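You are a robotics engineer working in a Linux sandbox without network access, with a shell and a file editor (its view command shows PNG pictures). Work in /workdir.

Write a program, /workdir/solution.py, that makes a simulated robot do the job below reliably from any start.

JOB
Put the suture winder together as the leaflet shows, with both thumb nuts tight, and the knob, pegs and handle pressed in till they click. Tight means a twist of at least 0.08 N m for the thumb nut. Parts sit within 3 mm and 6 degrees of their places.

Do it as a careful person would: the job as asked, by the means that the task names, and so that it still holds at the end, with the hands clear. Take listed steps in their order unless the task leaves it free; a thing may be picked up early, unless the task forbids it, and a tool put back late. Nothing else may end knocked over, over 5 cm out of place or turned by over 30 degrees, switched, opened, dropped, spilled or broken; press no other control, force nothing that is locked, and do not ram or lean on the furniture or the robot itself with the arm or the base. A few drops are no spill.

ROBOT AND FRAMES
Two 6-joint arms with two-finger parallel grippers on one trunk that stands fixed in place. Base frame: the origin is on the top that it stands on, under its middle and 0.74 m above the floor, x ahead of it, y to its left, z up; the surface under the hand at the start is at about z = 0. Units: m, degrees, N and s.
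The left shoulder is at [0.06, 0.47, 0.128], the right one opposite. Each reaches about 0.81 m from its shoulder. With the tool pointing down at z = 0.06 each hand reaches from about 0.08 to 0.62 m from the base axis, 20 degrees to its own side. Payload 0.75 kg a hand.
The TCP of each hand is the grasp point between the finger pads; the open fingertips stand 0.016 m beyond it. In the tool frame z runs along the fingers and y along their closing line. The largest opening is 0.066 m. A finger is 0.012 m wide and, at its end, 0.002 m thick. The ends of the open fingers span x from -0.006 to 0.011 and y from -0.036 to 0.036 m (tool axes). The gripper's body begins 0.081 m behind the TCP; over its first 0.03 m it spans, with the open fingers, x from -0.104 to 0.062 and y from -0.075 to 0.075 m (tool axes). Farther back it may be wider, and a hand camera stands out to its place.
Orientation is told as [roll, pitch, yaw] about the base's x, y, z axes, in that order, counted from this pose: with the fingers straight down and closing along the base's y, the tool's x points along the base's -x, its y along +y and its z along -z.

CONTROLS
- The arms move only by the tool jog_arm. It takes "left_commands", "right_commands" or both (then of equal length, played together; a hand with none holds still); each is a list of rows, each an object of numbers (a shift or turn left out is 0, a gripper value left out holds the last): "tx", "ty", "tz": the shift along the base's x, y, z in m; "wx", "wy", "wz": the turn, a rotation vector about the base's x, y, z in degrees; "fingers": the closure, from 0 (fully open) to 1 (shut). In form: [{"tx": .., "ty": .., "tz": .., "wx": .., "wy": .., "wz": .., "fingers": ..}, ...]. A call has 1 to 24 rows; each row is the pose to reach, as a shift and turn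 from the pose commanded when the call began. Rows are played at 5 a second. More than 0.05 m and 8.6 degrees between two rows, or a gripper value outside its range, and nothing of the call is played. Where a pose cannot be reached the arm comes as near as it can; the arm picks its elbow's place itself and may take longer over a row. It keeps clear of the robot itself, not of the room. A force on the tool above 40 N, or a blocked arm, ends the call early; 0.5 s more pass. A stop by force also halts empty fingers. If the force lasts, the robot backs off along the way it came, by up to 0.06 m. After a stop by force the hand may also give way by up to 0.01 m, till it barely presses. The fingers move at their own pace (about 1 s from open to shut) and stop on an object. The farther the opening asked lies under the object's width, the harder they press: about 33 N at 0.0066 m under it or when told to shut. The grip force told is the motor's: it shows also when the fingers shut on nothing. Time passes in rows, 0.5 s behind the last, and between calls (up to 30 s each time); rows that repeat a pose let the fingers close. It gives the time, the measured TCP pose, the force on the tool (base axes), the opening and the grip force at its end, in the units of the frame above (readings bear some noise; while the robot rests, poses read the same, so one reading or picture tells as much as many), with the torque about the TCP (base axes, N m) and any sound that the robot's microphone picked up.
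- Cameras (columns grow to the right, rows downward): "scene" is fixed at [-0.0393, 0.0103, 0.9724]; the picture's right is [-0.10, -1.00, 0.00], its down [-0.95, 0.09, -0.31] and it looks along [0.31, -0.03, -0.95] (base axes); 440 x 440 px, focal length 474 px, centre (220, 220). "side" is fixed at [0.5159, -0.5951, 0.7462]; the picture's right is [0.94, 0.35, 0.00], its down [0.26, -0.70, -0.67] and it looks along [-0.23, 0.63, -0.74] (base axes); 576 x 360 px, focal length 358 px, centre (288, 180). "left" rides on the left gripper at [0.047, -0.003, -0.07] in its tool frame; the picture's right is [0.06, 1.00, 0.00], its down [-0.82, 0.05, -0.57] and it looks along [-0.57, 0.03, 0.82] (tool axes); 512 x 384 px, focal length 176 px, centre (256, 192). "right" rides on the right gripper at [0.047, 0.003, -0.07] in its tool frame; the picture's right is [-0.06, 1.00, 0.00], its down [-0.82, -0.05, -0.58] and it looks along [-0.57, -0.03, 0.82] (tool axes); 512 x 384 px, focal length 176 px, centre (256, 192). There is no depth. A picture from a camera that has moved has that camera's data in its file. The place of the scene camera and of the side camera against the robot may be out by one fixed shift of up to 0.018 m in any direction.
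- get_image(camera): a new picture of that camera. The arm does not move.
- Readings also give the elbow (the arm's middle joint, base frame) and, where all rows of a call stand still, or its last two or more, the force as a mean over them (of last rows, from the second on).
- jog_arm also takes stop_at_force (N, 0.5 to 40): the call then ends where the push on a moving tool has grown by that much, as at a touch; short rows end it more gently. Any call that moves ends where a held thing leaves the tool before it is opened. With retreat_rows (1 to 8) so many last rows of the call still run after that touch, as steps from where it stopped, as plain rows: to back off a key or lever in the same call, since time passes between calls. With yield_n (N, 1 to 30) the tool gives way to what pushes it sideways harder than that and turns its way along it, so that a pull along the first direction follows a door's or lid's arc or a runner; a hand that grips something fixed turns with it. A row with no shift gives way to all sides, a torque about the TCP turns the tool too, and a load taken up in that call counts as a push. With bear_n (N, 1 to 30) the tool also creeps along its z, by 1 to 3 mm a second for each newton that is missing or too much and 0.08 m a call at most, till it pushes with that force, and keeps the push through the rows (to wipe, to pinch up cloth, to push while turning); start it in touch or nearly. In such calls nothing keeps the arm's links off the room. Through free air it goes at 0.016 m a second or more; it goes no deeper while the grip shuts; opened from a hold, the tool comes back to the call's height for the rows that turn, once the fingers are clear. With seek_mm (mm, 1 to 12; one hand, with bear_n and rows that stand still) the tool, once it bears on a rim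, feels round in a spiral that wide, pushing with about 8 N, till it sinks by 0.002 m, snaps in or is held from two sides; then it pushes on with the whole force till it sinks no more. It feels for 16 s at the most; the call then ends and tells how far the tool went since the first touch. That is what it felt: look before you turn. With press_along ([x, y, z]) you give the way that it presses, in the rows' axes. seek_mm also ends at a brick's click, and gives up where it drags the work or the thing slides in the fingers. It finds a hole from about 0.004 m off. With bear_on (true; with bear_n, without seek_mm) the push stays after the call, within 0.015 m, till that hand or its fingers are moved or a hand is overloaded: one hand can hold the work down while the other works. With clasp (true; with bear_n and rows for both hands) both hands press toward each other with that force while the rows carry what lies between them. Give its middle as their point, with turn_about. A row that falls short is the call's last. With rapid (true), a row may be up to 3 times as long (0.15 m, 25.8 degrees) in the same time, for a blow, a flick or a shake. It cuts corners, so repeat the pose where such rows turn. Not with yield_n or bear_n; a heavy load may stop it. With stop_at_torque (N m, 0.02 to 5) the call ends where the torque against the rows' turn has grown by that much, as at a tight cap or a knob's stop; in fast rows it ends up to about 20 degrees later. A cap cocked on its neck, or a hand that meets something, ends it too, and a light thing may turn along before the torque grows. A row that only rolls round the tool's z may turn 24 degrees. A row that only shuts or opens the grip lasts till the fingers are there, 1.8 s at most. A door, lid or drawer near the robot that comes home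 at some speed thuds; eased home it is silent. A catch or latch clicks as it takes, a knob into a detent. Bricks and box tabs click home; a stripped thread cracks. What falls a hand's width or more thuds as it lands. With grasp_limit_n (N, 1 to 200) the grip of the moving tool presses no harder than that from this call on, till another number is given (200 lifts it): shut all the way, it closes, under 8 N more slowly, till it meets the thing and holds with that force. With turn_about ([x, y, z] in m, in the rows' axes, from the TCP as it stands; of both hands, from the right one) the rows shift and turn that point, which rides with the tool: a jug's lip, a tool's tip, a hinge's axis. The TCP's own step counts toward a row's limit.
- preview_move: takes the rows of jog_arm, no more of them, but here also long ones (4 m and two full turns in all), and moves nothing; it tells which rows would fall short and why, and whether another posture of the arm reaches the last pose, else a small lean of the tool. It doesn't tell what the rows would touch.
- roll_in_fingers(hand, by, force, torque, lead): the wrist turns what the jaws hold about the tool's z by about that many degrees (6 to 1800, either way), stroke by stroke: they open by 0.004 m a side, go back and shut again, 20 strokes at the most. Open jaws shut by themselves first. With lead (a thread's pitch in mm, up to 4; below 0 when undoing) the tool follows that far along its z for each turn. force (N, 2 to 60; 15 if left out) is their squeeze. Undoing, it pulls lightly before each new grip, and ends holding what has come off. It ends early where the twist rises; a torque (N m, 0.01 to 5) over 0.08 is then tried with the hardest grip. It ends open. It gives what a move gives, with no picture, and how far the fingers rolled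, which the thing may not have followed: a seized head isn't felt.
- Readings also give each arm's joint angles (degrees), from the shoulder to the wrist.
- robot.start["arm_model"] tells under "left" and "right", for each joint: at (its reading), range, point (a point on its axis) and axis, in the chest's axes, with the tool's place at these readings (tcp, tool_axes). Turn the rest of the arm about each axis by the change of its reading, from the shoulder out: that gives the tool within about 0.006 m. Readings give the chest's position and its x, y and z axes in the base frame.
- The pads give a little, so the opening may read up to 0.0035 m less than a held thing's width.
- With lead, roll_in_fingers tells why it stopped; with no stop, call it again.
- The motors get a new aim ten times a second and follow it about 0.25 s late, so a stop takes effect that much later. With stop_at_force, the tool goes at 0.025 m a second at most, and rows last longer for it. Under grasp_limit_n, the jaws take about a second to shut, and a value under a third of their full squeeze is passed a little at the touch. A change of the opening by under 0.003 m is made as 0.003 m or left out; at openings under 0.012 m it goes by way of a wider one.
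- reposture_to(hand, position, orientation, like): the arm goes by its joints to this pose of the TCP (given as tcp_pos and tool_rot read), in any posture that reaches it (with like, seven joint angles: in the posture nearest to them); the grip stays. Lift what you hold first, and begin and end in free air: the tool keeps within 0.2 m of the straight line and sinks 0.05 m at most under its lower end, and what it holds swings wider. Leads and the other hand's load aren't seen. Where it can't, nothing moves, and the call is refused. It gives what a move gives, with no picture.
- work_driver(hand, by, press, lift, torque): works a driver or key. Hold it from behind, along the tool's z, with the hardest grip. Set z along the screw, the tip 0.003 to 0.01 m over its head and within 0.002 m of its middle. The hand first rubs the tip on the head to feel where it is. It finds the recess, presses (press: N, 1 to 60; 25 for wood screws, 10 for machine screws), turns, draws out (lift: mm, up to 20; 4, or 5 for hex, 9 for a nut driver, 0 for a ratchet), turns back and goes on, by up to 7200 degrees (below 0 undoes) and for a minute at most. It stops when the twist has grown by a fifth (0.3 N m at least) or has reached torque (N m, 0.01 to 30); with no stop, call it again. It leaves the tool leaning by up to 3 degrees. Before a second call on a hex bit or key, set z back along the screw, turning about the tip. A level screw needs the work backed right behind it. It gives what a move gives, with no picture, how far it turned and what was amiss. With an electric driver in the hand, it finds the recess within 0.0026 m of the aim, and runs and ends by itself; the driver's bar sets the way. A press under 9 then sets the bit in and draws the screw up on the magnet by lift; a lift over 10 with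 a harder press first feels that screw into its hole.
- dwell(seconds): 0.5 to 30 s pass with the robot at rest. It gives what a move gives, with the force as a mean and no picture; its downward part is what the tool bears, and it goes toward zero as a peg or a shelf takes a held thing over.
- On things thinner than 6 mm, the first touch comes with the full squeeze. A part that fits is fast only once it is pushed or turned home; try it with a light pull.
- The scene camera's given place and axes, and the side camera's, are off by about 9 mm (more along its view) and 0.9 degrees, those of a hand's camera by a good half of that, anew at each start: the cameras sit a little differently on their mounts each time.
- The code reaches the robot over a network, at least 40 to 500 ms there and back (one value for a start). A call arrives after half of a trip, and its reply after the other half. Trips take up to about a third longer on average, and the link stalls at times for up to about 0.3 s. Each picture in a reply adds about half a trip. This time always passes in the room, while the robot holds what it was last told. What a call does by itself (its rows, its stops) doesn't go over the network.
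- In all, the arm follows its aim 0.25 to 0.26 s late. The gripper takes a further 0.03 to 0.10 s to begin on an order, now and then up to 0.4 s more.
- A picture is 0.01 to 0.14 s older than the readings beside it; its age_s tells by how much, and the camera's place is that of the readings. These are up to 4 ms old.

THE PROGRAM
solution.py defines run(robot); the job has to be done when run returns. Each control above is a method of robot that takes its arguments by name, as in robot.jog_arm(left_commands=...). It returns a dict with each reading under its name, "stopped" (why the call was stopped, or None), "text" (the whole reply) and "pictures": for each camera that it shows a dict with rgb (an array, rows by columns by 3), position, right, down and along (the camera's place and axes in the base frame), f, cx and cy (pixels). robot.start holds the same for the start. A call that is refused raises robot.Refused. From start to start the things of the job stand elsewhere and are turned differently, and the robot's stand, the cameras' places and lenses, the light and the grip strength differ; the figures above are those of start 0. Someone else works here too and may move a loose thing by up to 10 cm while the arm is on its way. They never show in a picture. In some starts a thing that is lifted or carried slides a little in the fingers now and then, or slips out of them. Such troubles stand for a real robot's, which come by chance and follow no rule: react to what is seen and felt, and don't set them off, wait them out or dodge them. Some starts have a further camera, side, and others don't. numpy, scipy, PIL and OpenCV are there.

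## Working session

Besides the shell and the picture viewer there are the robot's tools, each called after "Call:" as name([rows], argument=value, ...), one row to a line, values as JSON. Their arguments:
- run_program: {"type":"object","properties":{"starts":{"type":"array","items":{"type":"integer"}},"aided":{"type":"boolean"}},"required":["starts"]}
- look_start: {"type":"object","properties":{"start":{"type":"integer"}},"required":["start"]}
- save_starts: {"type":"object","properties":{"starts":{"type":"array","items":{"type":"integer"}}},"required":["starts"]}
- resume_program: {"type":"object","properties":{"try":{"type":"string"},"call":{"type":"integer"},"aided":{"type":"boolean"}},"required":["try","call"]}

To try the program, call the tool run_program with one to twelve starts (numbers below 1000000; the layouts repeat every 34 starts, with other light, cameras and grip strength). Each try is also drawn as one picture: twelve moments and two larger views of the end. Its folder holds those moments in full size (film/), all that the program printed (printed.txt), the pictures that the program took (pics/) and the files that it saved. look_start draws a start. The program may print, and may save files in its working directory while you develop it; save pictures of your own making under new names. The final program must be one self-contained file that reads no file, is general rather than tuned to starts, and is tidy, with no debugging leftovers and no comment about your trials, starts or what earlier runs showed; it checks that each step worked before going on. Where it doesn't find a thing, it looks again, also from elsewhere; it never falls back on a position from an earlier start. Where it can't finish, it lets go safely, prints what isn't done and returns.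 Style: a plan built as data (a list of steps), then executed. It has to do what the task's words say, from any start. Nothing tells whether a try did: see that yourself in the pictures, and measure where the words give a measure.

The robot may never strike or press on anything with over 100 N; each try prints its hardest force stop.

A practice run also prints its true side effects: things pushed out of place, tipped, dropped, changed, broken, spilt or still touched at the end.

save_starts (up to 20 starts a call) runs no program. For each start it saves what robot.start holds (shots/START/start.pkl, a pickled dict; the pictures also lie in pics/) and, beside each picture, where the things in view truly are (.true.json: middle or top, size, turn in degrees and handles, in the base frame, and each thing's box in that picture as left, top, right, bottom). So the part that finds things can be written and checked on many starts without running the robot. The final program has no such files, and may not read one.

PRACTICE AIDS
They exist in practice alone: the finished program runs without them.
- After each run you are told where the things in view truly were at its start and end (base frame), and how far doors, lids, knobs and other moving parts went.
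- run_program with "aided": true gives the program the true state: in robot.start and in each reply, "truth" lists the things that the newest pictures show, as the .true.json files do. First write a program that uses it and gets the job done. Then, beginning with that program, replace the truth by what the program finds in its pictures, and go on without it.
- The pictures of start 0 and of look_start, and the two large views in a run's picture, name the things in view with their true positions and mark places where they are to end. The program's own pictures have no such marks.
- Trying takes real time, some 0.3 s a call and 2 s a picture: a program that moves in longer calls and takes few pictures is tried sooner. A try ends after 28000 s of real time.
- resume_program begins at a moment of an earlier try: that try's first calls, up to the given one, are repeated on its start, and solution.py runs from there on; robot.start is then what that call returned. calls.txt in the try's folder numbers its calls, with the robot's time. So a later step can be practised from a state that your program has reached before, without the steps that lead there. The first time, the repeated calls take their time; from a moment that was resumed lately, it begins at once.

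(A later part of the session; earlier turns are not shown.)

```bash
cd /workdir && cat src/g_arm.py src/f_belief.py
```

```text
# ---------------------------------------------------------------- moving an arm

ROW_KEYS = ("tx", "ty", "tz", "wx", "wy", "wz")
JOINT_ERRORS = np.diag(np.radians([1.0, 0.8, 0.8, 2.0, 2.0, 2.0]) ** 2)
JOINT_PLAY = np.diag(np.radians([0.05, 0.05, 0.07, 0.1, 0.1, 0.07]) ** 2)
MOUNT_ERRORS = spread_of((5, 4, 6), 0.35)
STIFFNESS = np.array([140.0, 550.0, 450.0, 50.0, 90.0, 12.0])


class Trouble(Exception):
    """A step didn't work out; the text says how."""


class Stopped(Trouble):
    """A move ended early."""


class Slipped(Trouble):
    """A hand lost what it held."""


class Slid(Trouble):
    """A part gave way in the fingers, so it has to be taken anew."""


def call(robot, control, **arguments):
    try:
        return getattr(robot, control)(**arguments)
    except robot.Refused as refusal:
        raise Stopped(f"the robot refused {control} ({refusal})") from refusal


def within_reach(hand, postures):
    if not np.isfinite(postures).all():
        raise Trouble(f"the {hand} arm can't reach there")
    return postures


def read_pose(reply, hand):
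    rotation = Rotation.from_euler("xyz", reply[hand + "_tool_rot"], degrees=True).as_matrix()
    return pose(reply[hand + "_tcp_pos"], rotation @ TOOL_DOWN)


def usual_lags(hand, joints):
    """How far each joint's aim must lead it to turn it backward and forward, against friction and weight."""
    points, _, tool = chain(hand, joints)
    reach = np.hypot(*(0.4 * points[2] + 0.35 * points[4] + 0.25 * tool[:3, 3] - SHOULDERS[hand])[:2])
    return np.radians([[-0.2, -0.9 - 5.2 * reach, -0.85, -0.2, -0.2, -0.25], [0.2, -0.3, 0.0, 0.2, 0.1, 0.25]])


class Arm:
    """One arm: what it reads, what it was told, and where its tool truly is."""

    def __init__(self, robot, hand, belief):
        self.robot, self.hand, self.belief = robot, hand, belief
        self.errors, self.play = JointErrors(belief, JOINT_ERRORS), JointErrors(belief, JOINT_PLAY)
        self.joints = self.aim = backward(hand, read_pose(robot.start, hand))
        self.opening = robot.start[hand + "_opening"]
        self.told_mount = inverse(read_pose(robot.start, hand)) @ Picture(robot.start["pictures"][hand]).told
        self.camera = Node(belief, self, self.told_mount, MOUNT_ERRORS)
        self.fingers = Node(belief, self, np.eye(4), np.zeros((6, 6)))
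        self.extra_lags = np.zeros((2, 6))
        self.gains, self.trail = np.ones(3), []
        self.partner, self.held, self.held_width, self.clicks = None, None, 0.0, 0
        self.reply, self.force, self.twist = robot.start, np.zeros(3), 0.0

    def forget(self):
        self.belief.reset(self.errors, JOINT_ERRORS)
        self.belief.reset(self.camera, MOUNT_ERRORS)

    def posture(self):
        """The true joint angles."""
        return self.joints + self.errors.angles + self.play.angles

    def frame(self):
        return forward(self.hand, self.posture())

    def motion(self, point):
        out = np.zeros((6, len(self.belief.covariance)))
        out[:, self.errors.slot] = out[:, self.play.slot] = jacobian(self.hand, self.posture(), point)
        return out

    def balls(self, opening=None):
        """Balls, in tool axes, that cover the hand and what it holds."""
        balls = hand_balls(self.opening if opening is None else opening)
        if self.held:
            points = carry(self.held.local, self.held.shape.skin(0.008)[0])
            balls = np.vstack([balls, np.c_[points, np.full(len(points), 0.002)]])
        return balls

    def moved_to(self, joints):
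        kept = np.exp(-abs(joints - self.joints).sum() / (25 * DEG) - 0.05)
        self.play.angles *= kept
        self.belief.reset(self.play, (1 - kept ** 2) * JOINT_PLAY, kept)
        self.joints = joints

    def read(self, reply, aim):
        """Takes in a call's reply and what the call commanded."""
        self.moved_to(backward(self.hand, read_pose(reply, self.hand)))
        self.reply, self.opening, self.aim = reply, reply[self.hand + "_opening"], aim
        self.force, self.twist = np.array(reply[self.hand + "_force"]), reply[self.hand + "_ft_torque"][2]
        self.clicks += any(word in str(reply.get("heard", "")) for word in ("snap", "click"))

    def check_hold(self, reply):
        if self.held and (self.opening < 0.4 * self.held_width or "left the tool" in str(reply["stopped"])):
            raise Slipped(f"the {self.release().name} slipped out of the {self.hand} hand")

    def release(self):
        thing, self.held = self.held, None
        thing.put(None, thing.frame(), spread_of(1.5, 2))
        return thing

    def lags(self):
        return usual_lags(self.hand, self.joints) + self.extra_lags

    def still(self):
        """The aim at which the arm neither sinks nor rises."""
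        return self.joints + self.lags().mean(0)

    def take_aim(self, aim):
        """Sets the command outright, by the joints."""
        tool = forward(self.hand, within_reach(self.hand, aim))
        angles = Rotation.from_matrix(tool[:3, :3] @ TOOL_DOWN).as_euler("xyz", degrees=True)
        self.read(call(self.robot, "reposture_to", hand=self.hand, position=tool[:3, 3].tolist(),
                       orientation=angles.tolist(), like=list(self.reply[self.hand + "_joint angles"])), aim)

    def settle(self, reply):
        """Stops and the robot's own routines shift the command by an unknown amount: sets one that holds still."""
        self.read(reply, self.aim)
        self.take_aim(self.still())

    def act(self, tool, **options):
        """Calls one of the robot's own routines."""
        reply = call(self.robot, tool, **options)
        for arm in (self, self.partner)[:1 + ("passed its limit" in str(reply["stopped"]))]:
            arm.settle(reply)
        self.check_hold(reply)

    def rows(self, aims, opening=None):
        start = forward(self.hand, self.aim)
        rows = [dict(zip(ROW_KEYS, (difference(tool, start) / np.repeat([1, DEG], 3)).tolist()))
                for tool in forward(self.hand, within_reach(self.hand, aims))]
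        if opening is not None:
            for row in rows:
                row["fingers"] = float(np.clip(1 - opening / FULL_OPENING, 0, 1))
        return rows

    def paced(self, aims, pace):
        """Aims along the way through the given ones, with no more than `pace` metres of travel for each row."""
        way = np.vstack([self.aim, aims])
        fine = np.vstack([np.linspace(a, b, 12, endpoint=False) for a, b in zip(way, way[1:])] + [way[-1]])
        tools = forward(self.hand, fine)
        turns = Rotation.from_matrix(tools[1:, :3, :3] @ tools[:-1, :3, :3].swapaxes(1, 2)).magnitude()
        shifts = np.linalg.norm(np.diff(tools[:, :3, 3], axis=0), axis=1)
        swings = abs(np.diff(fine, axis=0) / [1, 1, 1, 1.3, 1.3, 1.3]).max(1)
        run = np.r_[0, np.cumsum(np.max([shifts / pace, turns / (7 * DEG), swings / (6 * DEG)], 0) + 1e-9)]
        marks = np.linspace(0, run[-1], int(np.ceil(run[-1])) + 1)[1:]
        return np.stack([np.interp(marks, run, column) for column in fine.T], -1)

    def jog(self, aims, opening=None, rows=18, **options):
        """Plays one row for each aim, up to `rows` in a call; gives the reason if it is stopped."""
        for batch in np.array_split(aims, int(np.ceil(len(aims) / rows))):
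            if stopped := jog_together({self: batch}, opening, **options):
                return stopped
        return None

    def aims_for(self, postures):
        """Aims that lead the joints through true postures, allowing for their lag."""
        joints = np.asarray(postures) - self.errors.angles - self.play.angles
        lag, aims = self.aim - self.joints, []
        for before, after in zip(np.vstack([self.joints, joints]), joints):
            low, high = usual_lags(self.hand, after) + self.extra_lags
            share = (abs(after - before) / (0.08 * DEG)).clip(0, 1) ** 2
            lag = lag + share * (np.where(after > before, high, low) - lag)
            aims.append(after + lag)
        return np.array(aims)

    def follow(self, postures, pace=0.04, opening=None, learn=True):
        """Moves through true postures in free air."""
        start = self.posture()
        way = np.vstack([start, within_reach(self.hand, postures)])
        way = np.vstack([np.linspace(a, b, 2 + int(abs(b - a).max() / (3 * DEG)))[1:] for a, b in zip(way, way[1:])])
        aims = self.paced(self.aims_for(way), pace)
        if stopped := self.jog(np.vstack([aims, aims[-1]]), opening):
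            raise Stopped(f"the {self.hand} arm {stopped}")
        last_step = way[-1] - (way[-2] if len(way) > 1 else start)
        if learn:
            miss = (way[-1] - self.posture()).clip(-0.6 * DEG, 0.6 * DEG) * (abs(last_step) > 0.08 * DEG)
            self.extra_lags[(last_step > 0).astype(int), range(6)] += miss * [0.2, 0.6, 0.25, 0.1, 0.15, 0.1]
            self.extra_lags = self.extra_lags.clip(-1.5 * DEG, 1.5 * DEG)

    def line(self, goal, step=0.01):
        """True postures along the straight way from the tool's pose to goal."""
        start = self.frame()
        way = difference(goal, start)
        shares = np.linspace(0, 1, 2 + int(max(norm(way[:3]) / step, norm(way[3:]) / (3 * DEG))))[1:]
        postures = backward(self.hand, np.array([nudged(start, share * way) for share in shares]))
        if leeway(postures).min() < -8 * DEG or abs(np.diff(postures, axis=0, prepend=[self.posture()])).max() > 1:
            raise Trouble(f"the {self.hand} arm can't go straight there")
        return postures

    def slide(self, goal, pace=0.02, within=np.inf, **options):
        """Goes straight to a pose, and again if it ends further off than `within`, with ever more allowance."""
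        for allowance in (1, 1, 1.5, 1.5, 2, 2):
            self.follow(self.line(goal), pace, **options)
            if norm(difference(goal, self.frame())[:3]) < allowance * within:
                return

    def roll(self, angle, step=20 * DEG, **options):
        """Turns the last joint alone; gives the reason if it is stopped."""
        shares = np.linspace(0, 1, 1 + int(np.ceil(abs(angle) / step + 1e-6)))[1:]
        aims = self.aim + np.outer(shares * angle, np.eye(6)[5])
        return self.jog(aims, rows=int(min(170 * DEG / step, 16)), **options)

    def set_fingers(self, opening, **options):
        self.jog(np.tile(self.still(), (2, 1)), opening, **options)

    def give(self, force, point):
        """How far the aims must lead the joints for the hand to push with a force at a point."""
        return jacobian(self.hand, self.posture(), point)[:3].T @ force / STIFFNESS

    def leaning(self, tool, way):
        """The aim for a true pose at which each joint is about to give in to a move along `way`."""
        here, ahead = backward(self.hand, shifted(tool, np.outer((0, 0.002), way)))
        low, high = self.lags()
        share = ((ahead - here) / (0.16 * DEG) + 0.5).clip(0, 1)
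        return here - self.errors.angles - self.play.angles + low + share * (high - low)

    def eased(self):
        """The aim with the push taken off."""
        return self.joints + (self.aim - self.joints).clip(*self.lags())


def jog_together(aims, opening=None, **options):
    """Plays rows for one arm or both, as many for each; gives the reason if it is stopped."""
    first = next(iter(aims))
    commands = {arm.hand + "_commands": arm.rows(way, opening) for arm, way in aims.items()}
    reply = call(first.robot, "jog_arm", **commands, **options)
    if reply["stopped"]:
        for arm in (first, first.partner):
            arm.settle(reply)
    for arm, way in aims.items():
        if not reply["stopped"]:
            arm.read(reply, way[-1])
        arm.check_hold(reply)
    return reply["stopped"]


# ---------------------------------------------------------------- where everything is believed to be

class Belief:
    """A Kalman filter over the arms' joint errors, the cameras' mounts and the things' poses."""

    def __init__(self):
        self.unknowns, self.covariance = [], np.zeros((0, 0))

    def add(self, unknown, covariance):
        unknown.slot = slice(len(self.covariance), len(self.covariance) + 6)
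        self.unknowns.append(unknown)
        self.covariance = np.pad(self.covariance, (0, 6))
        self.reset(unknown, covariance)

    def reset(self, unknown, covariance, kept=0.0):
        """Scales down what is known of one unknown and adds new doubt."""
        self.covariance[unknown.slot] *= kept
        self.covariance[:, unknown.slot] *= kept
        self.covariance[unknown.slot, unknown.slot] += covariance

    def sensitivity(self, node, viewer):
        """Change of a node's pose in the viewer's axes with every unknown."""
        origin = node.frame()[:3, 3]
        return both(viewer.frame()[:3, :3].T) @ (node.motion(origin) - viewer.motion(origin))

    def doubt(self, node, viewer):
        slopes = self.sensitivity(node, viewer)
        return slopes @ self.covariance @ slopes.T

    def update(self, node, viewer, found, noise=spread_of(0.1, 0.05)):
        slopes = self.sensitivity(node, viewer)
        shared = self.covariance @ slopes.T
        gain = shared @ np.linalg.inv(np.eye(6) + found.information @ (slopes @ shared + noise))
        self.covariance -= gain @ found.information @ shared.T
        self.covariance = (self.covariance + self.covariance.T) / 2
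        step = gain @ found.pull
        for unknown in self.unknowns:
            unknown.correct(step[unknown.slot])


class JointErrors:
    def __init__(self, belief, covariance):
        self.angles = np.zeros(6)
        belief.add(self, covariance)

    def correct(self, step):
        self.angles += step


class Node:
    """A pose relative to a parent: another node, an arm's tool, or None for the robot's base frame."""

    def __init__(self, belief, parent, local, covariance):
        self.belief, self.parent, self.local = belief, parent, local
        belief.add(self, covariance)

    def parent_frame(self):
        return self.parent.frame() if self.parent else np.eye(4)

    def frame(self):
        return self.parent_frame() @ self.local

    def correct(self, step):
        self.local = nudged(self.local, step)

    def motion(self, point):
        """Shift of a point that rides with this node, and the node's turn, for each unknown."""
        out = self.parent.motion(point) if self.parent else np.zeros((6, len(self.belief.covariance)))
        out[:, self.slot] += self.own_motion(point, self.parent_frame())
        return out

    def own_motion(self, point, parent_frame):
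        lever = np.eye(6)
        lever[:3, 3:] = -crossing(point - (parent_frame @ self.local)[:3, 3])
        return lever @ both(parent_frame[:3, :3])


class Thing(Node):
    def __init__(self, belief, name, kind):
        super().__init__(belief, None, np.eye(4), np.zeros((6, 6)))
        self.name, self.kind, self.looks, self.letdowns = name, kind, 0, []
        self.known, self.ends_known, self.seat = False, False, None

    @property
    def shape(self):
        return SHAPES[self.kind]

    def middle(self):
        return carry(self.frame(), self.shape.middle)

    def letdowns_at(self, frame):
        """How often a hand has set out for the thing at about this pose since it was last taken."""
        return sum(norm(carry(frame, self.shape.middle) - spot) < 0.016 for spot in self.letdowns)

    def put(self, parent, frame, covariance):
        """Takes the thing to be at frame and to go with parent; the doubt is in the parent's axes."""
        self.parent, self.known = parent, True
        self.local = inverse(self.parent_frame()) @ frame
        self.belief.reset(self, np.zeros((6, 6)))
        self.loosen(covariance)

    def loosen(self, covariance):
        """Adds doubt about the thing's middle and about its turn round that."""
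        lever = np.eye(6)
        lever[:3, 3:] = crossing(self.local[:3, :3] @ self.shape.middle)
        self.belief.reset(self, lever @ covariance @ lever.T, kept=1.0)

    def points(self):
        return carry(self.frame(), self.shape.skin(0.008 if self.kind == "leaflet" else 0.003)[0])
```

```bash
cd /workdir && cat src/h_world.py src/h3_eyes.py
```

```text
# ---------------------------------------------------------------- looking

THINGS = {"base": "base", "leaflet": "leaflet", "rest": "rest", "block": "block", "reel": "reel", "axle": "axle",
          "knob": "knob", "roller": "roller", "winding wheel": "winding wheel", "crank wheel": "crank wheel",
          "first nut": "nut", "second nut": "nut", "handle": "handle", "first peg": "peg", "second peg": "peg"}
PARKED = {hand: backward(hand, at_mm(300, 440 * side, 330, TOOL_DOWN)) for hand, side in SIDES.items()}
FIXTURES = Shape(lathe("mask", [(58, 0), (58, 25), (40, 70), (26, 90), (26, 900)])
                 + [solid for x, y, _ in SHOULDERS.values() for solid in
                    lathe("mask", [(105, 0), (105, 40), (80, 80), (70, 190)], (x / MM, y / MM, 0))
                    + box("mask", (x / MM - 200, x / MM), (y / MM - 70, y / MM + 70), (0, 80))])
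SWEEP = np.array([1, 1, 1, 0.5, 0.5, 0.3])
LANDMARKS = ("base", "rest", "block")
ON_TABLE = spread_of((3, 3, 0.15), (0.05, 0.05, 3))


@dataclass(eq=False)
class Shot:
    """A hand camera's picture with the arm's state when it was taken."""
    arm: Arm
    picture: Picture
    joints: np.ndarray
    opening: float
    robot_parts: list

    def fresh(self):
        return self.joints is self.arm.joints

    def posture(self):
        return self.joints + self.arm.errors.angles + self.fresh() * self.arm.play.angles

    def frame(self):
        return forward(self.arm.hand, self.posture()) @ self.arm.camera.local

    def motion(self, point):
        arm, out = self.arm, np.zeros((6, len(self.arm.belief.covariance)))
        out[:, arm.errors.slot] = jacobian(arm.hand, self.posture(), point)
        out[:, arm.play.slot] = self.fresh() * out[:, arm.errors.slot]
        out[:, arm.camera.slot] = arm.camera.own_motion(point, forward(arm.hand, self.posture()))
        return out

    def noise(self, thing):
        """What a fit may be off by; a thing's distance is only as good as the model's size."""
        noise = spread_of(0.1, 0.05) if self.fresh() else spread_of(0.7, 0.12)
        ray = carry(inverse(self.frame()), thing.middle()) * 0.2 * MM / thing.shape.radius
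        return noise + np.pad(np.outer(ray, ray), (0, 3))


def shortest_way(lengths, passable):
    """The stops on the shortest way from stop 0 to stop 1; a link is only checked when a way needs it."""
    passable = functools.cache(passable)
    for _ in range(1200):
        before, way = dijkstra(lengths, indices=0, return_predecessors=True)[1], [1]
        while way[-1] > 0:
            way.append(int(before[way[-1]]))
        if way[-1] < 0:
            break
        blocked = [link for link in zip(way, way[1:]) if not passable(*sorted(link))]
        if not blocked:
            return way[-2::-1]
        for link in blocked:
            lengths[link] = lengths[link[::-1]] = 0
    return []


class World:
    def __init__(self, robot):
        self.robot, self.belief = robot, Belief()
        self.arms = {hand: Arm(robot, hand, self.belief) for hand in SIDES}
        self.things = {name: Thing(self.belief, name, kind) for name, kind in THINGS.items()}
        for arm, partner in itertools.permutations(self.arms.values()):
            arm.partner = partner

    def known(self):
        return [thing for thing in self.things.values() if thing.known]

    def bodies(self, shot, without=()):
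        """Everything that is expected in a picture, in the camera's frame."""
        things = [(thing.shape, thing.frame()) for thing in self.known() if thing not in without]
        view = inverse(shot.frame())
        return ([(SHAPES["table"], view), (fingers_at(shot.opening), inverse(shot.arm.camera.local))]
                + [(shape, view @ frame) for shape, frame in shot.robot_parts + things])

    def robot_parts(self, arm):
        """What an arm's camera may see of the robot, apart from its own fingers."""
        other = arm.partner
        balls = [np.c_[arm_balls(other.hand, other.posture(), BODY_BALLS[::3] + [0, 0, 0, 0.008])],
                 np.c_[arm_balls(arm.hand, arm.posture(), np.zeros((0, 4)))][:-3]]
        return [(Balls(np.vstack(balls)), np.eye(4)), (FIXTURES, np.eye(4)), (fingers_at(other.opening), other.frame())]

    def shoot(self, arm):
        picture = Picture(self.robot.get_image(camera=arm.hand)["pictures"][arm.hand])
        arm.moved_to(backward(arm.hand, picture.told @ inverse(arm.told_mount)))
        shot = Shot(arm, picture, arm.joints, arm.opening, self.robot_parts(arm))
        pixels = np.mgrid[8:picture.size[0]:12, 8:picture.size[1]:12].reshape(2, -1).T
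        depth, paint = cast(self.bodies(shot), picture.rays(pixels))
        colours = picture.smooth[pixels[:, 1], pixels[:, 0]][(paint == PAINT["table"]) & (depth < 0.6)]
        colours = colours[(abs(hue(colours) - PAINT_MEAN[PAINT["table"]]) < [0.8, 0.17, 0.17]).all(1)]
        if len(colours) > 60:
            arm.gains = TABLE_COLOUR / np.median(colours[colours[:, 1] >= np.median(colours[:, 1])], axis=0)
        picture.balance(arm.gains)
        return shot

    def outline_fit(self, shot, thing, guess=None):
        """Fits a thing's outline to the picture, near where it is believed to be or near a guess."""
        view = inverse(shot.frame())
        start, doubt = view @ thing.frame(), self.belief.doubt(thing, shot) + shot.noise(thing)
        if guess is not None:
            start, doubt = view @ guess, spread_of((4, 4, 10), 3)
        found = fit(shot.picture, thing.shape, start, doubt, self.bodies(shot, [thing]))
        found.pull += found.information @ difference(start, view @ thing.frame())
        return found

    def believe(self, shot, thing, found, least_share=0.5):
        if found.share >= least_share:
            self.belief.update(thing, shot, found, shot.noise(thing))
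        return found.share >= least_share

    def measure(self, shot, thing):
        """Believes what a picture shows of a thing if its outline lies well on the edges."""
        return self.believe(shot, thing, self.outline_fit(shot, thing))

    def track(self, shot, thing, doubt, far_doubt=None):
        """Measures a thing that may have shifted by about `doubt` or, if that fits much better, by far more."""
        thing.loosen(doubt)
        found = self.outline_fit(shot, thing)
        self.shares = round(found.share, 2)  # dev
        if found.points > 12 and found.share < 0.8:
            covariance = self.belief.covariance.copy()
            thing.loosen(15 * doubt if far_doubt is None else far_doubt)
            far = self.outline_fit(shot, thing)
            self.shares = (round(found.share, 2), round(far.share, 2))  # dev
            if far.share > max(found.share + 0.15, 0.55 if far_doubt is None else 0.7):
                log("   shifted", thing.name, self.shares, difference(far.frame, found.frame) / U6)
                return self.believe(shot, thing, far)
            self.belief.covariance = covariance
        return self.believe(shot, thing, found)

    def turn_round(self, shot, thing):
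        """Believes a lying part to be the other way round if its outline fits clearly better so; tells if it is."""
        frame = thing.frame()
        pivot = pose(carry(frame, np.array(LOOKS[thing.kind].anchor) * MM))
        turned = pivot @ pose(rotation=rz(np.pi)) @ inverse(pivot) @ frame
        shares = [self.outline_fit(shot, thing, guess).share for guess in (frame, turned)]
        log("   ends", np.array(shares))
        if abs(frame[2, 2]) < 0.5 and shares[1] > max(shares[0] + 0.12, 0.7):
            thing.put(None, turned, ON_TABLE)
            thing.ends_known = True
            return True
        return False

    def measure_fingers(self, shot):
        arm = shot.arm
        found = fit(shot.picture, fingers_at(shot.opening), inverse(arm.camera.local),
                    self.belief.doubt(arm.fingers, arm.camera), [])
        if found.share < 0.8:
            return False
        self.belief.update(arm.fingers, arm.camera, found)
        return True

    # ------------------------------------------------------------ getting about

    def obstacles(self, arm, without=(), other_at=None):
        """What an arm must keep clear of; as long as the leaflet isn't found, that is all under its height."""
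        points = [thing.points() for thing in self.known() if thing not in without and thing is not arm.held]
        if not self.things["leaflet"].known:
            roof = np.mgrid[-0.5:0.8:0.02, -0.7:0.7:0.02, 0.275:0.28].reshape(3, -1).T
            points.append(roof[norm_of(roof - SHOULDERS[arm.hand]) > 0.33])
        other = arm.partner
        middles, radii = arm_balls(other.hand, other.posture() if other_at is None else other_at, other.balls())
        small = radii < 0.011
        return Obstacles(np.vstack(points + [middles[small]]), np.c_[middles, radii + 0.012][~small])

    def route(self, arm, goal, obstacles, opening, room):
        """Postures that take the arm to goal with room to spare: the shortest way over a map of possible stops."""
        start, balls = arm.posture(), arm.balls(opening)

        def gaps(postures):
            return obstacles.gaps(*arm_balls(arm.hand, postures, balls), far=0.03)

        ends, end_tools = gaps(np.array([start, goal])), forward(arm.hand, np.array([start, goal]))

        def spare(postures):
            """Near the ends of the way there need be no more room than at the ends."""
            apart = cdist(forward(arm.hand, postures)[:, :3, 3], end_tools[:, :3, 3])
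            return gaps(postures) - np.minimum(room, (np.minimum(0.6 * ends, ends - 0.001) + 0.15 * apart).min(1))

        def free(a, b):
            way = np.linspace(a, b, 2 + int(abs((b - a) * SWEEP).max() / (1.5 * DEG)))
            return all(spare(way[::stride]).min() >= 0 for stride in (6, 1))

        if free(start, goal):
            return [goal]
        chance, stops = np.random.default_rng(len(arm.trail)), arm.trail[-30:]
        for tool, posture in zip(end_tools, (start, goal)):
            ways = np.vstack([EZ, -tool[:3, 2], 0.6 * (rz(np.arange(6) * 60 * DEG) @ [1, 0, 1])])
            stops += list(backward(arm.hand, shifted(tool, np.vstack([0.05 * ways, 0.12 * ways[:2]]))))
            stops += list(posture + np.outer((8, 18, 32, 50), [0, -1, 0.15, 0, 0.3, 0]) * DEG)
        stops += [np.r_[waist, np.radians([-8, elbow, 0, wrist, roll])] for waist in np.linspace(start[0], goal[0], 5)
                  for elbow, wrist in ((78, 100), (55, 118)) for roll in (-90, 0, 90)]
        for count in (0, 60, 300):
            stops += list(start + chance.random((count, 1)) * (goal - start) + chance.normal(size=(count, 6)) * 0.35)
            places = np.array([stop for stop in stops if leeway(stop) > 0] + [start])
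            places = np.vstack([start, goal, places[spare(places) >= 0]])
            if way := shortest_way(cdist(places * SWEEP, places * SWEEP) + 0.05, lambda a, b: free(*places[[a, b]])):
                return places[way]
        return None

    def travel(self, arm, goal, opening=None):
        """Takes the arm to a posture by a free way."""
        for attempt in range(3):
            widest, obstacles = max(arm.opening, opening or 0), self.obstacles(arm)
            ways = (self.route(arm, goal, obstacles, widest, room) for room in (0.022, 0.012))
            way = next((way for way in ways if way is not None), None)
            if way is None:
                raise Trouble(f"there is no free way for the {arm.hand} arm")
            arm.trail += list(way)
            try:
                return arm.follow(way, (0.03 if arm.held else 0.045) / (1 + attempt), opening)
            except Stopped:
                if attempt == 2:
                    raise

    def park(self, arm):
        if abs(PARKED[arm.hand] - arm.posture()).max() > 5 * DEG:
            self.travel(arm, PARKED[arm.hand])

    def bring(self, arm, goal, opening=None):
        """Takes an arm to a posture with the other one out of its way."""
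        self.park(arm.partner)
        self.travel(arm, goal, opening)

    def viewpoint(self, arm, point, distance, facing=None, lean=0.0):
        """A free posture from which the hand's camera sees a point, looking along `facing` if it can."""
        turns = rz(np.radians(np.arange(0, 360, 20)))
        leans = np.radians([0, 15, 30, 45])
        rotations = (turns[:, None, None] @ ry(leans)[:, None] @ turns.swapaxes(1, 2)[:, None, None]
                     @ turns @ TOOL_DOWN)
        rotations, tilts = rotations.reshape(-1, 3, 3), np.tile(np.repeat(leans, len(turns)), len(turns))
        sight = arm.camera.local[:3, 3] + distance * unit([-0.2, 0, 1])
        postures = backward(arm.hand, pose(point - rotations @ sight, rotations))
        if facing is None:
            costs = 0.2 * abs(postures - arm.posture()).sum(1)
        else:
            costs = np.linalg.norm(rotations[:, :2, 0] + [np.cos(facing), np.sin(facing)], axis=1)
        costs = costs + 2 * abs(tilts - lean)
        usable = np.flatnonzero(leeway(postures) > 4 * DEG)
        obstacles = self.obstacles(arm, other_at=PARKED[arm.partner.hand])
        order = usable[np.argsort(costs[usable])]
        for first in range(0, min(len(order), 240), 12):
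            batch = postures[order[first:first + 12]]
            free = obstacles.gaps(*arm_balls(arm.hand, batch, arm.balls(FULL_OPENING)), far=0.03) > 0.02
            if free.any():
                return batch[free][0]
        return None


# ---------------------------------------------------------------- looking about

# Points on the left half of the table (x, y) and the way the camera faces there; the right arm mirrors them.
SWEEPS = (((0.52, 0.27, 0), (0.3, 0.27, 0), (0.08, 0.25, 0), (0.15, 0.02, -90), (0.42, 0.02, -90)),
          ((0.45, 0.42, 60), (0.3, 0.1, 180), (0.0, 0.2, -150), (-0.17, 0.3, -130), (-0.15, 0.1, -120)))
BASE_VIEWS = ((-90, 0), (0, 30), (170, 15), (60, 30))
SURVEY_RANGE, BASE_RANGE, CLOSE_RANGE = 0.42, 0.25, 0.16


class Eyes:
    def __init__(self, world):
        self.world, self.things, self.arms = world, world.things, list(world.arms.values())

    def view(self, arm, point, distance, facing=None, lean=15):
        """A list with the picture of a point from some distance; empty if the arm can't get there."""
        facing = None if facing is None else facing * SIDES[arm.hand] * DEG
        posture = self.world.viewpoint(arm, point, distance, facing, lean * DEG)
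        if posture is None:
            return []
        try:
            self.world.bring(arm, posture, None if arm.held else FULL_OPENING)
        except Trouble as trouble:
            print(f"Skipping a view: {trouble}.")
            return []
        return [self.world.shoot(arm)]

    def sweep(self, spots):
        return [shot for arm in self.arms for x, y, facing in spots
                for shot in self.view(arm, np.array([x, y * SIDES[arm.hand], 0]), SURVEY_RANGE, facing, 0)]

    def close_view(self, point, distance=CLOSE_RANGE, **options):
        for arm in sorted(self.arms, key=lambda arm: norm(point - SHOULDERS[arm.hand])):
            if shots := self.view(arm, point, distance, **options):
                return shots
        return []

    def search(self, shots, names):
        """Looks for things in some pictures; gives the names of those that aren't there."""
        finder = Finder(self.world, shots, [self.things[name] for name in names])
        return [name for name in names if not finder.find(self.things[name])]

    def look_round(self):
        """Finds the base, calibrates both arms on it, and finds everything else."""
        world, base = self.world, self.things["base"]
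        for arm in self.arms:
            tool = arm.frame()
            outward = (tool[:3, 3] - SHOULDERS[arm.hand]) * [1, 1, 0]
            high = SHOULDERS[arm.hand] + min(norm(outward), 0.38) * unit(outward) + 0.21 * EZ
            arm.take_aim(backward(arm.hand, pose(high, tool[:3, :3])))
        shots, sweeps = self.sweep(SWEEPS[0]), list(SWEEPS[1:])

        def insist(names):
            while (names := self.search(shots, names)) and sweeps:
                shots.extend(self.sweep(sweeps.pop()))
            return names

        if insist(["base"]):
            raise Trouble("the base is nowhere to be seen")
        Finder(world, shots, [base]).calibrate()
        insist(["leaflet"])
        shots += [shot for arm in self.arms for facing, lean in BASE_VIEWS
                  for shot in self.view(arm, base.middle(), BASE_RANGE, facing, lean)]
        if len(Finder(world, shots, [base]).calibrate()) < len(self.arms):
            raise Trouble("the hand cameras can't make out the base")
        for name in insist([name for name in THINGS if name != "base"]):
            print(f"The {name} hasn't been seen yet.")
        self.find_pegs()

    def find_pegs(self):
        """The pegs are thin and mirror what is round them, so their block gets a closer look."""
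        block = self.things["block"]
        shots = [shot for facing in (-90, 0) * block.known
                 for shot in self.close_view(block.middle() + 0.03 * EZ, 0.19, facing=facing)]
        for shot in shots:
            self.world.track(shot, block, 0.2 * ON_TABLE)
        self.search(shots, [name for name, kind in THINGS.items() if kind == "peg"])

    def glance(self, arm):
        """Takes a picture and checks the calibration on the landmarks in it; gives those that are in place too."""
        shot = self.world.shoot(arm)
        landmarks = [self.things[name] for name in LANDMARKS if self.things[name].known]
        return shot, [thing for thing in landmarks if self.world.track(shot, thing, 0 * ON_TABLE, ON_TABLE)]

    def moved(self, shot):
        """Names of the large things that fill a good part of a picture and don't lie on its edges."""
        names = []
        for thing in (self.things[name] for name in (*LANDMARKS, "leaflet") if self.things[name].known):
            found = self.world.outline_fit(shot, thing)
            if found.points > 80 and found.share < 0.3:
                names.append(thing.name)
        return names

    def find_holes(self, wheel):
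        """Looks from two sides how a wheel on its stud is turned."""
        shots = [shot for facing in (-90, 30) for shot in self.close_view(wheel.middle(), facing=facing, lean=0)]
        if any("base" in self.moved(shot) for shot in shots):
            self.locate(self.things["base"])
        elif shots:
            finder = Finder(self.world, shots, [wheel])
            frame = nearest_turn(wheel.kind, finder.keyed(wheel, wheel.frame(), finder.scans), wheel.frame())
            log("   holes", difference(frame, wheel.frame())[5] / DEG)
            wheel.put(wheel.parent, frame, spread_of(0.3, (0.2, 0.2, 4)))
            finder.refine(wheel, finder.scans)

    def look_at(self, thing):
        """A close picture of where a thing is believed to be, from another side each time."""
        facing, thing.looks = 110 * thing.looks if thing.looks else None, thing.looks + 1
        shots = self.close_view(thing.middle().clip(None, [1, 1, 0.07]), max(CLOSE_RANGE, 1.5 * thing.shape.radius),
                                facing=facing)
        for shot in shots:
            if names := self.moved(shot):
                self.search(shots, names)
        return shots

    def locate(self, thing, places=()):
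        """Makes sure where a thing is: looks closely where it was, then round that spot, then all over."""
        def round_spot(distance, lean):
            spot = thing.middle() * [1, 1, 0]
            return [shot for facing in (-90, 90) * thing.known
                    for shot in self.close_view(spot, distance, facing=facing, lean=lean)]

        wider = [functools.partial(round_spot, 0.25, 15), functools.partial(round_spot, 0.36, 0)]
        wider += [functools.partial(self.sweep, spots) for spots in SWEEPS]
        hosts, shots = [self.things[NESTS[thing.kind][0]]] if thing.kind in NESTS else [], []
        for _ in range(4):
            if thing.known:
                aimed, close = thing.middle(), self.look_at(thing)
                shots += close
                if close and Finder(self.world, close, [thing]).find(thing, places):
                    if norm(thing.middle() - aimed) < 0.05:
                        return
                    continue
            while wider:
                shots += wider.pop(0)()
                self.search(shots, [host.name for host in hosts])
                if Finder(self.world, shots, [thing]).find(thing, places):
                    break
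            else:
                break
        thing.letdowns.clear()
        raise Trouble(f"the {thing.name} is nowhere to be seen")
```

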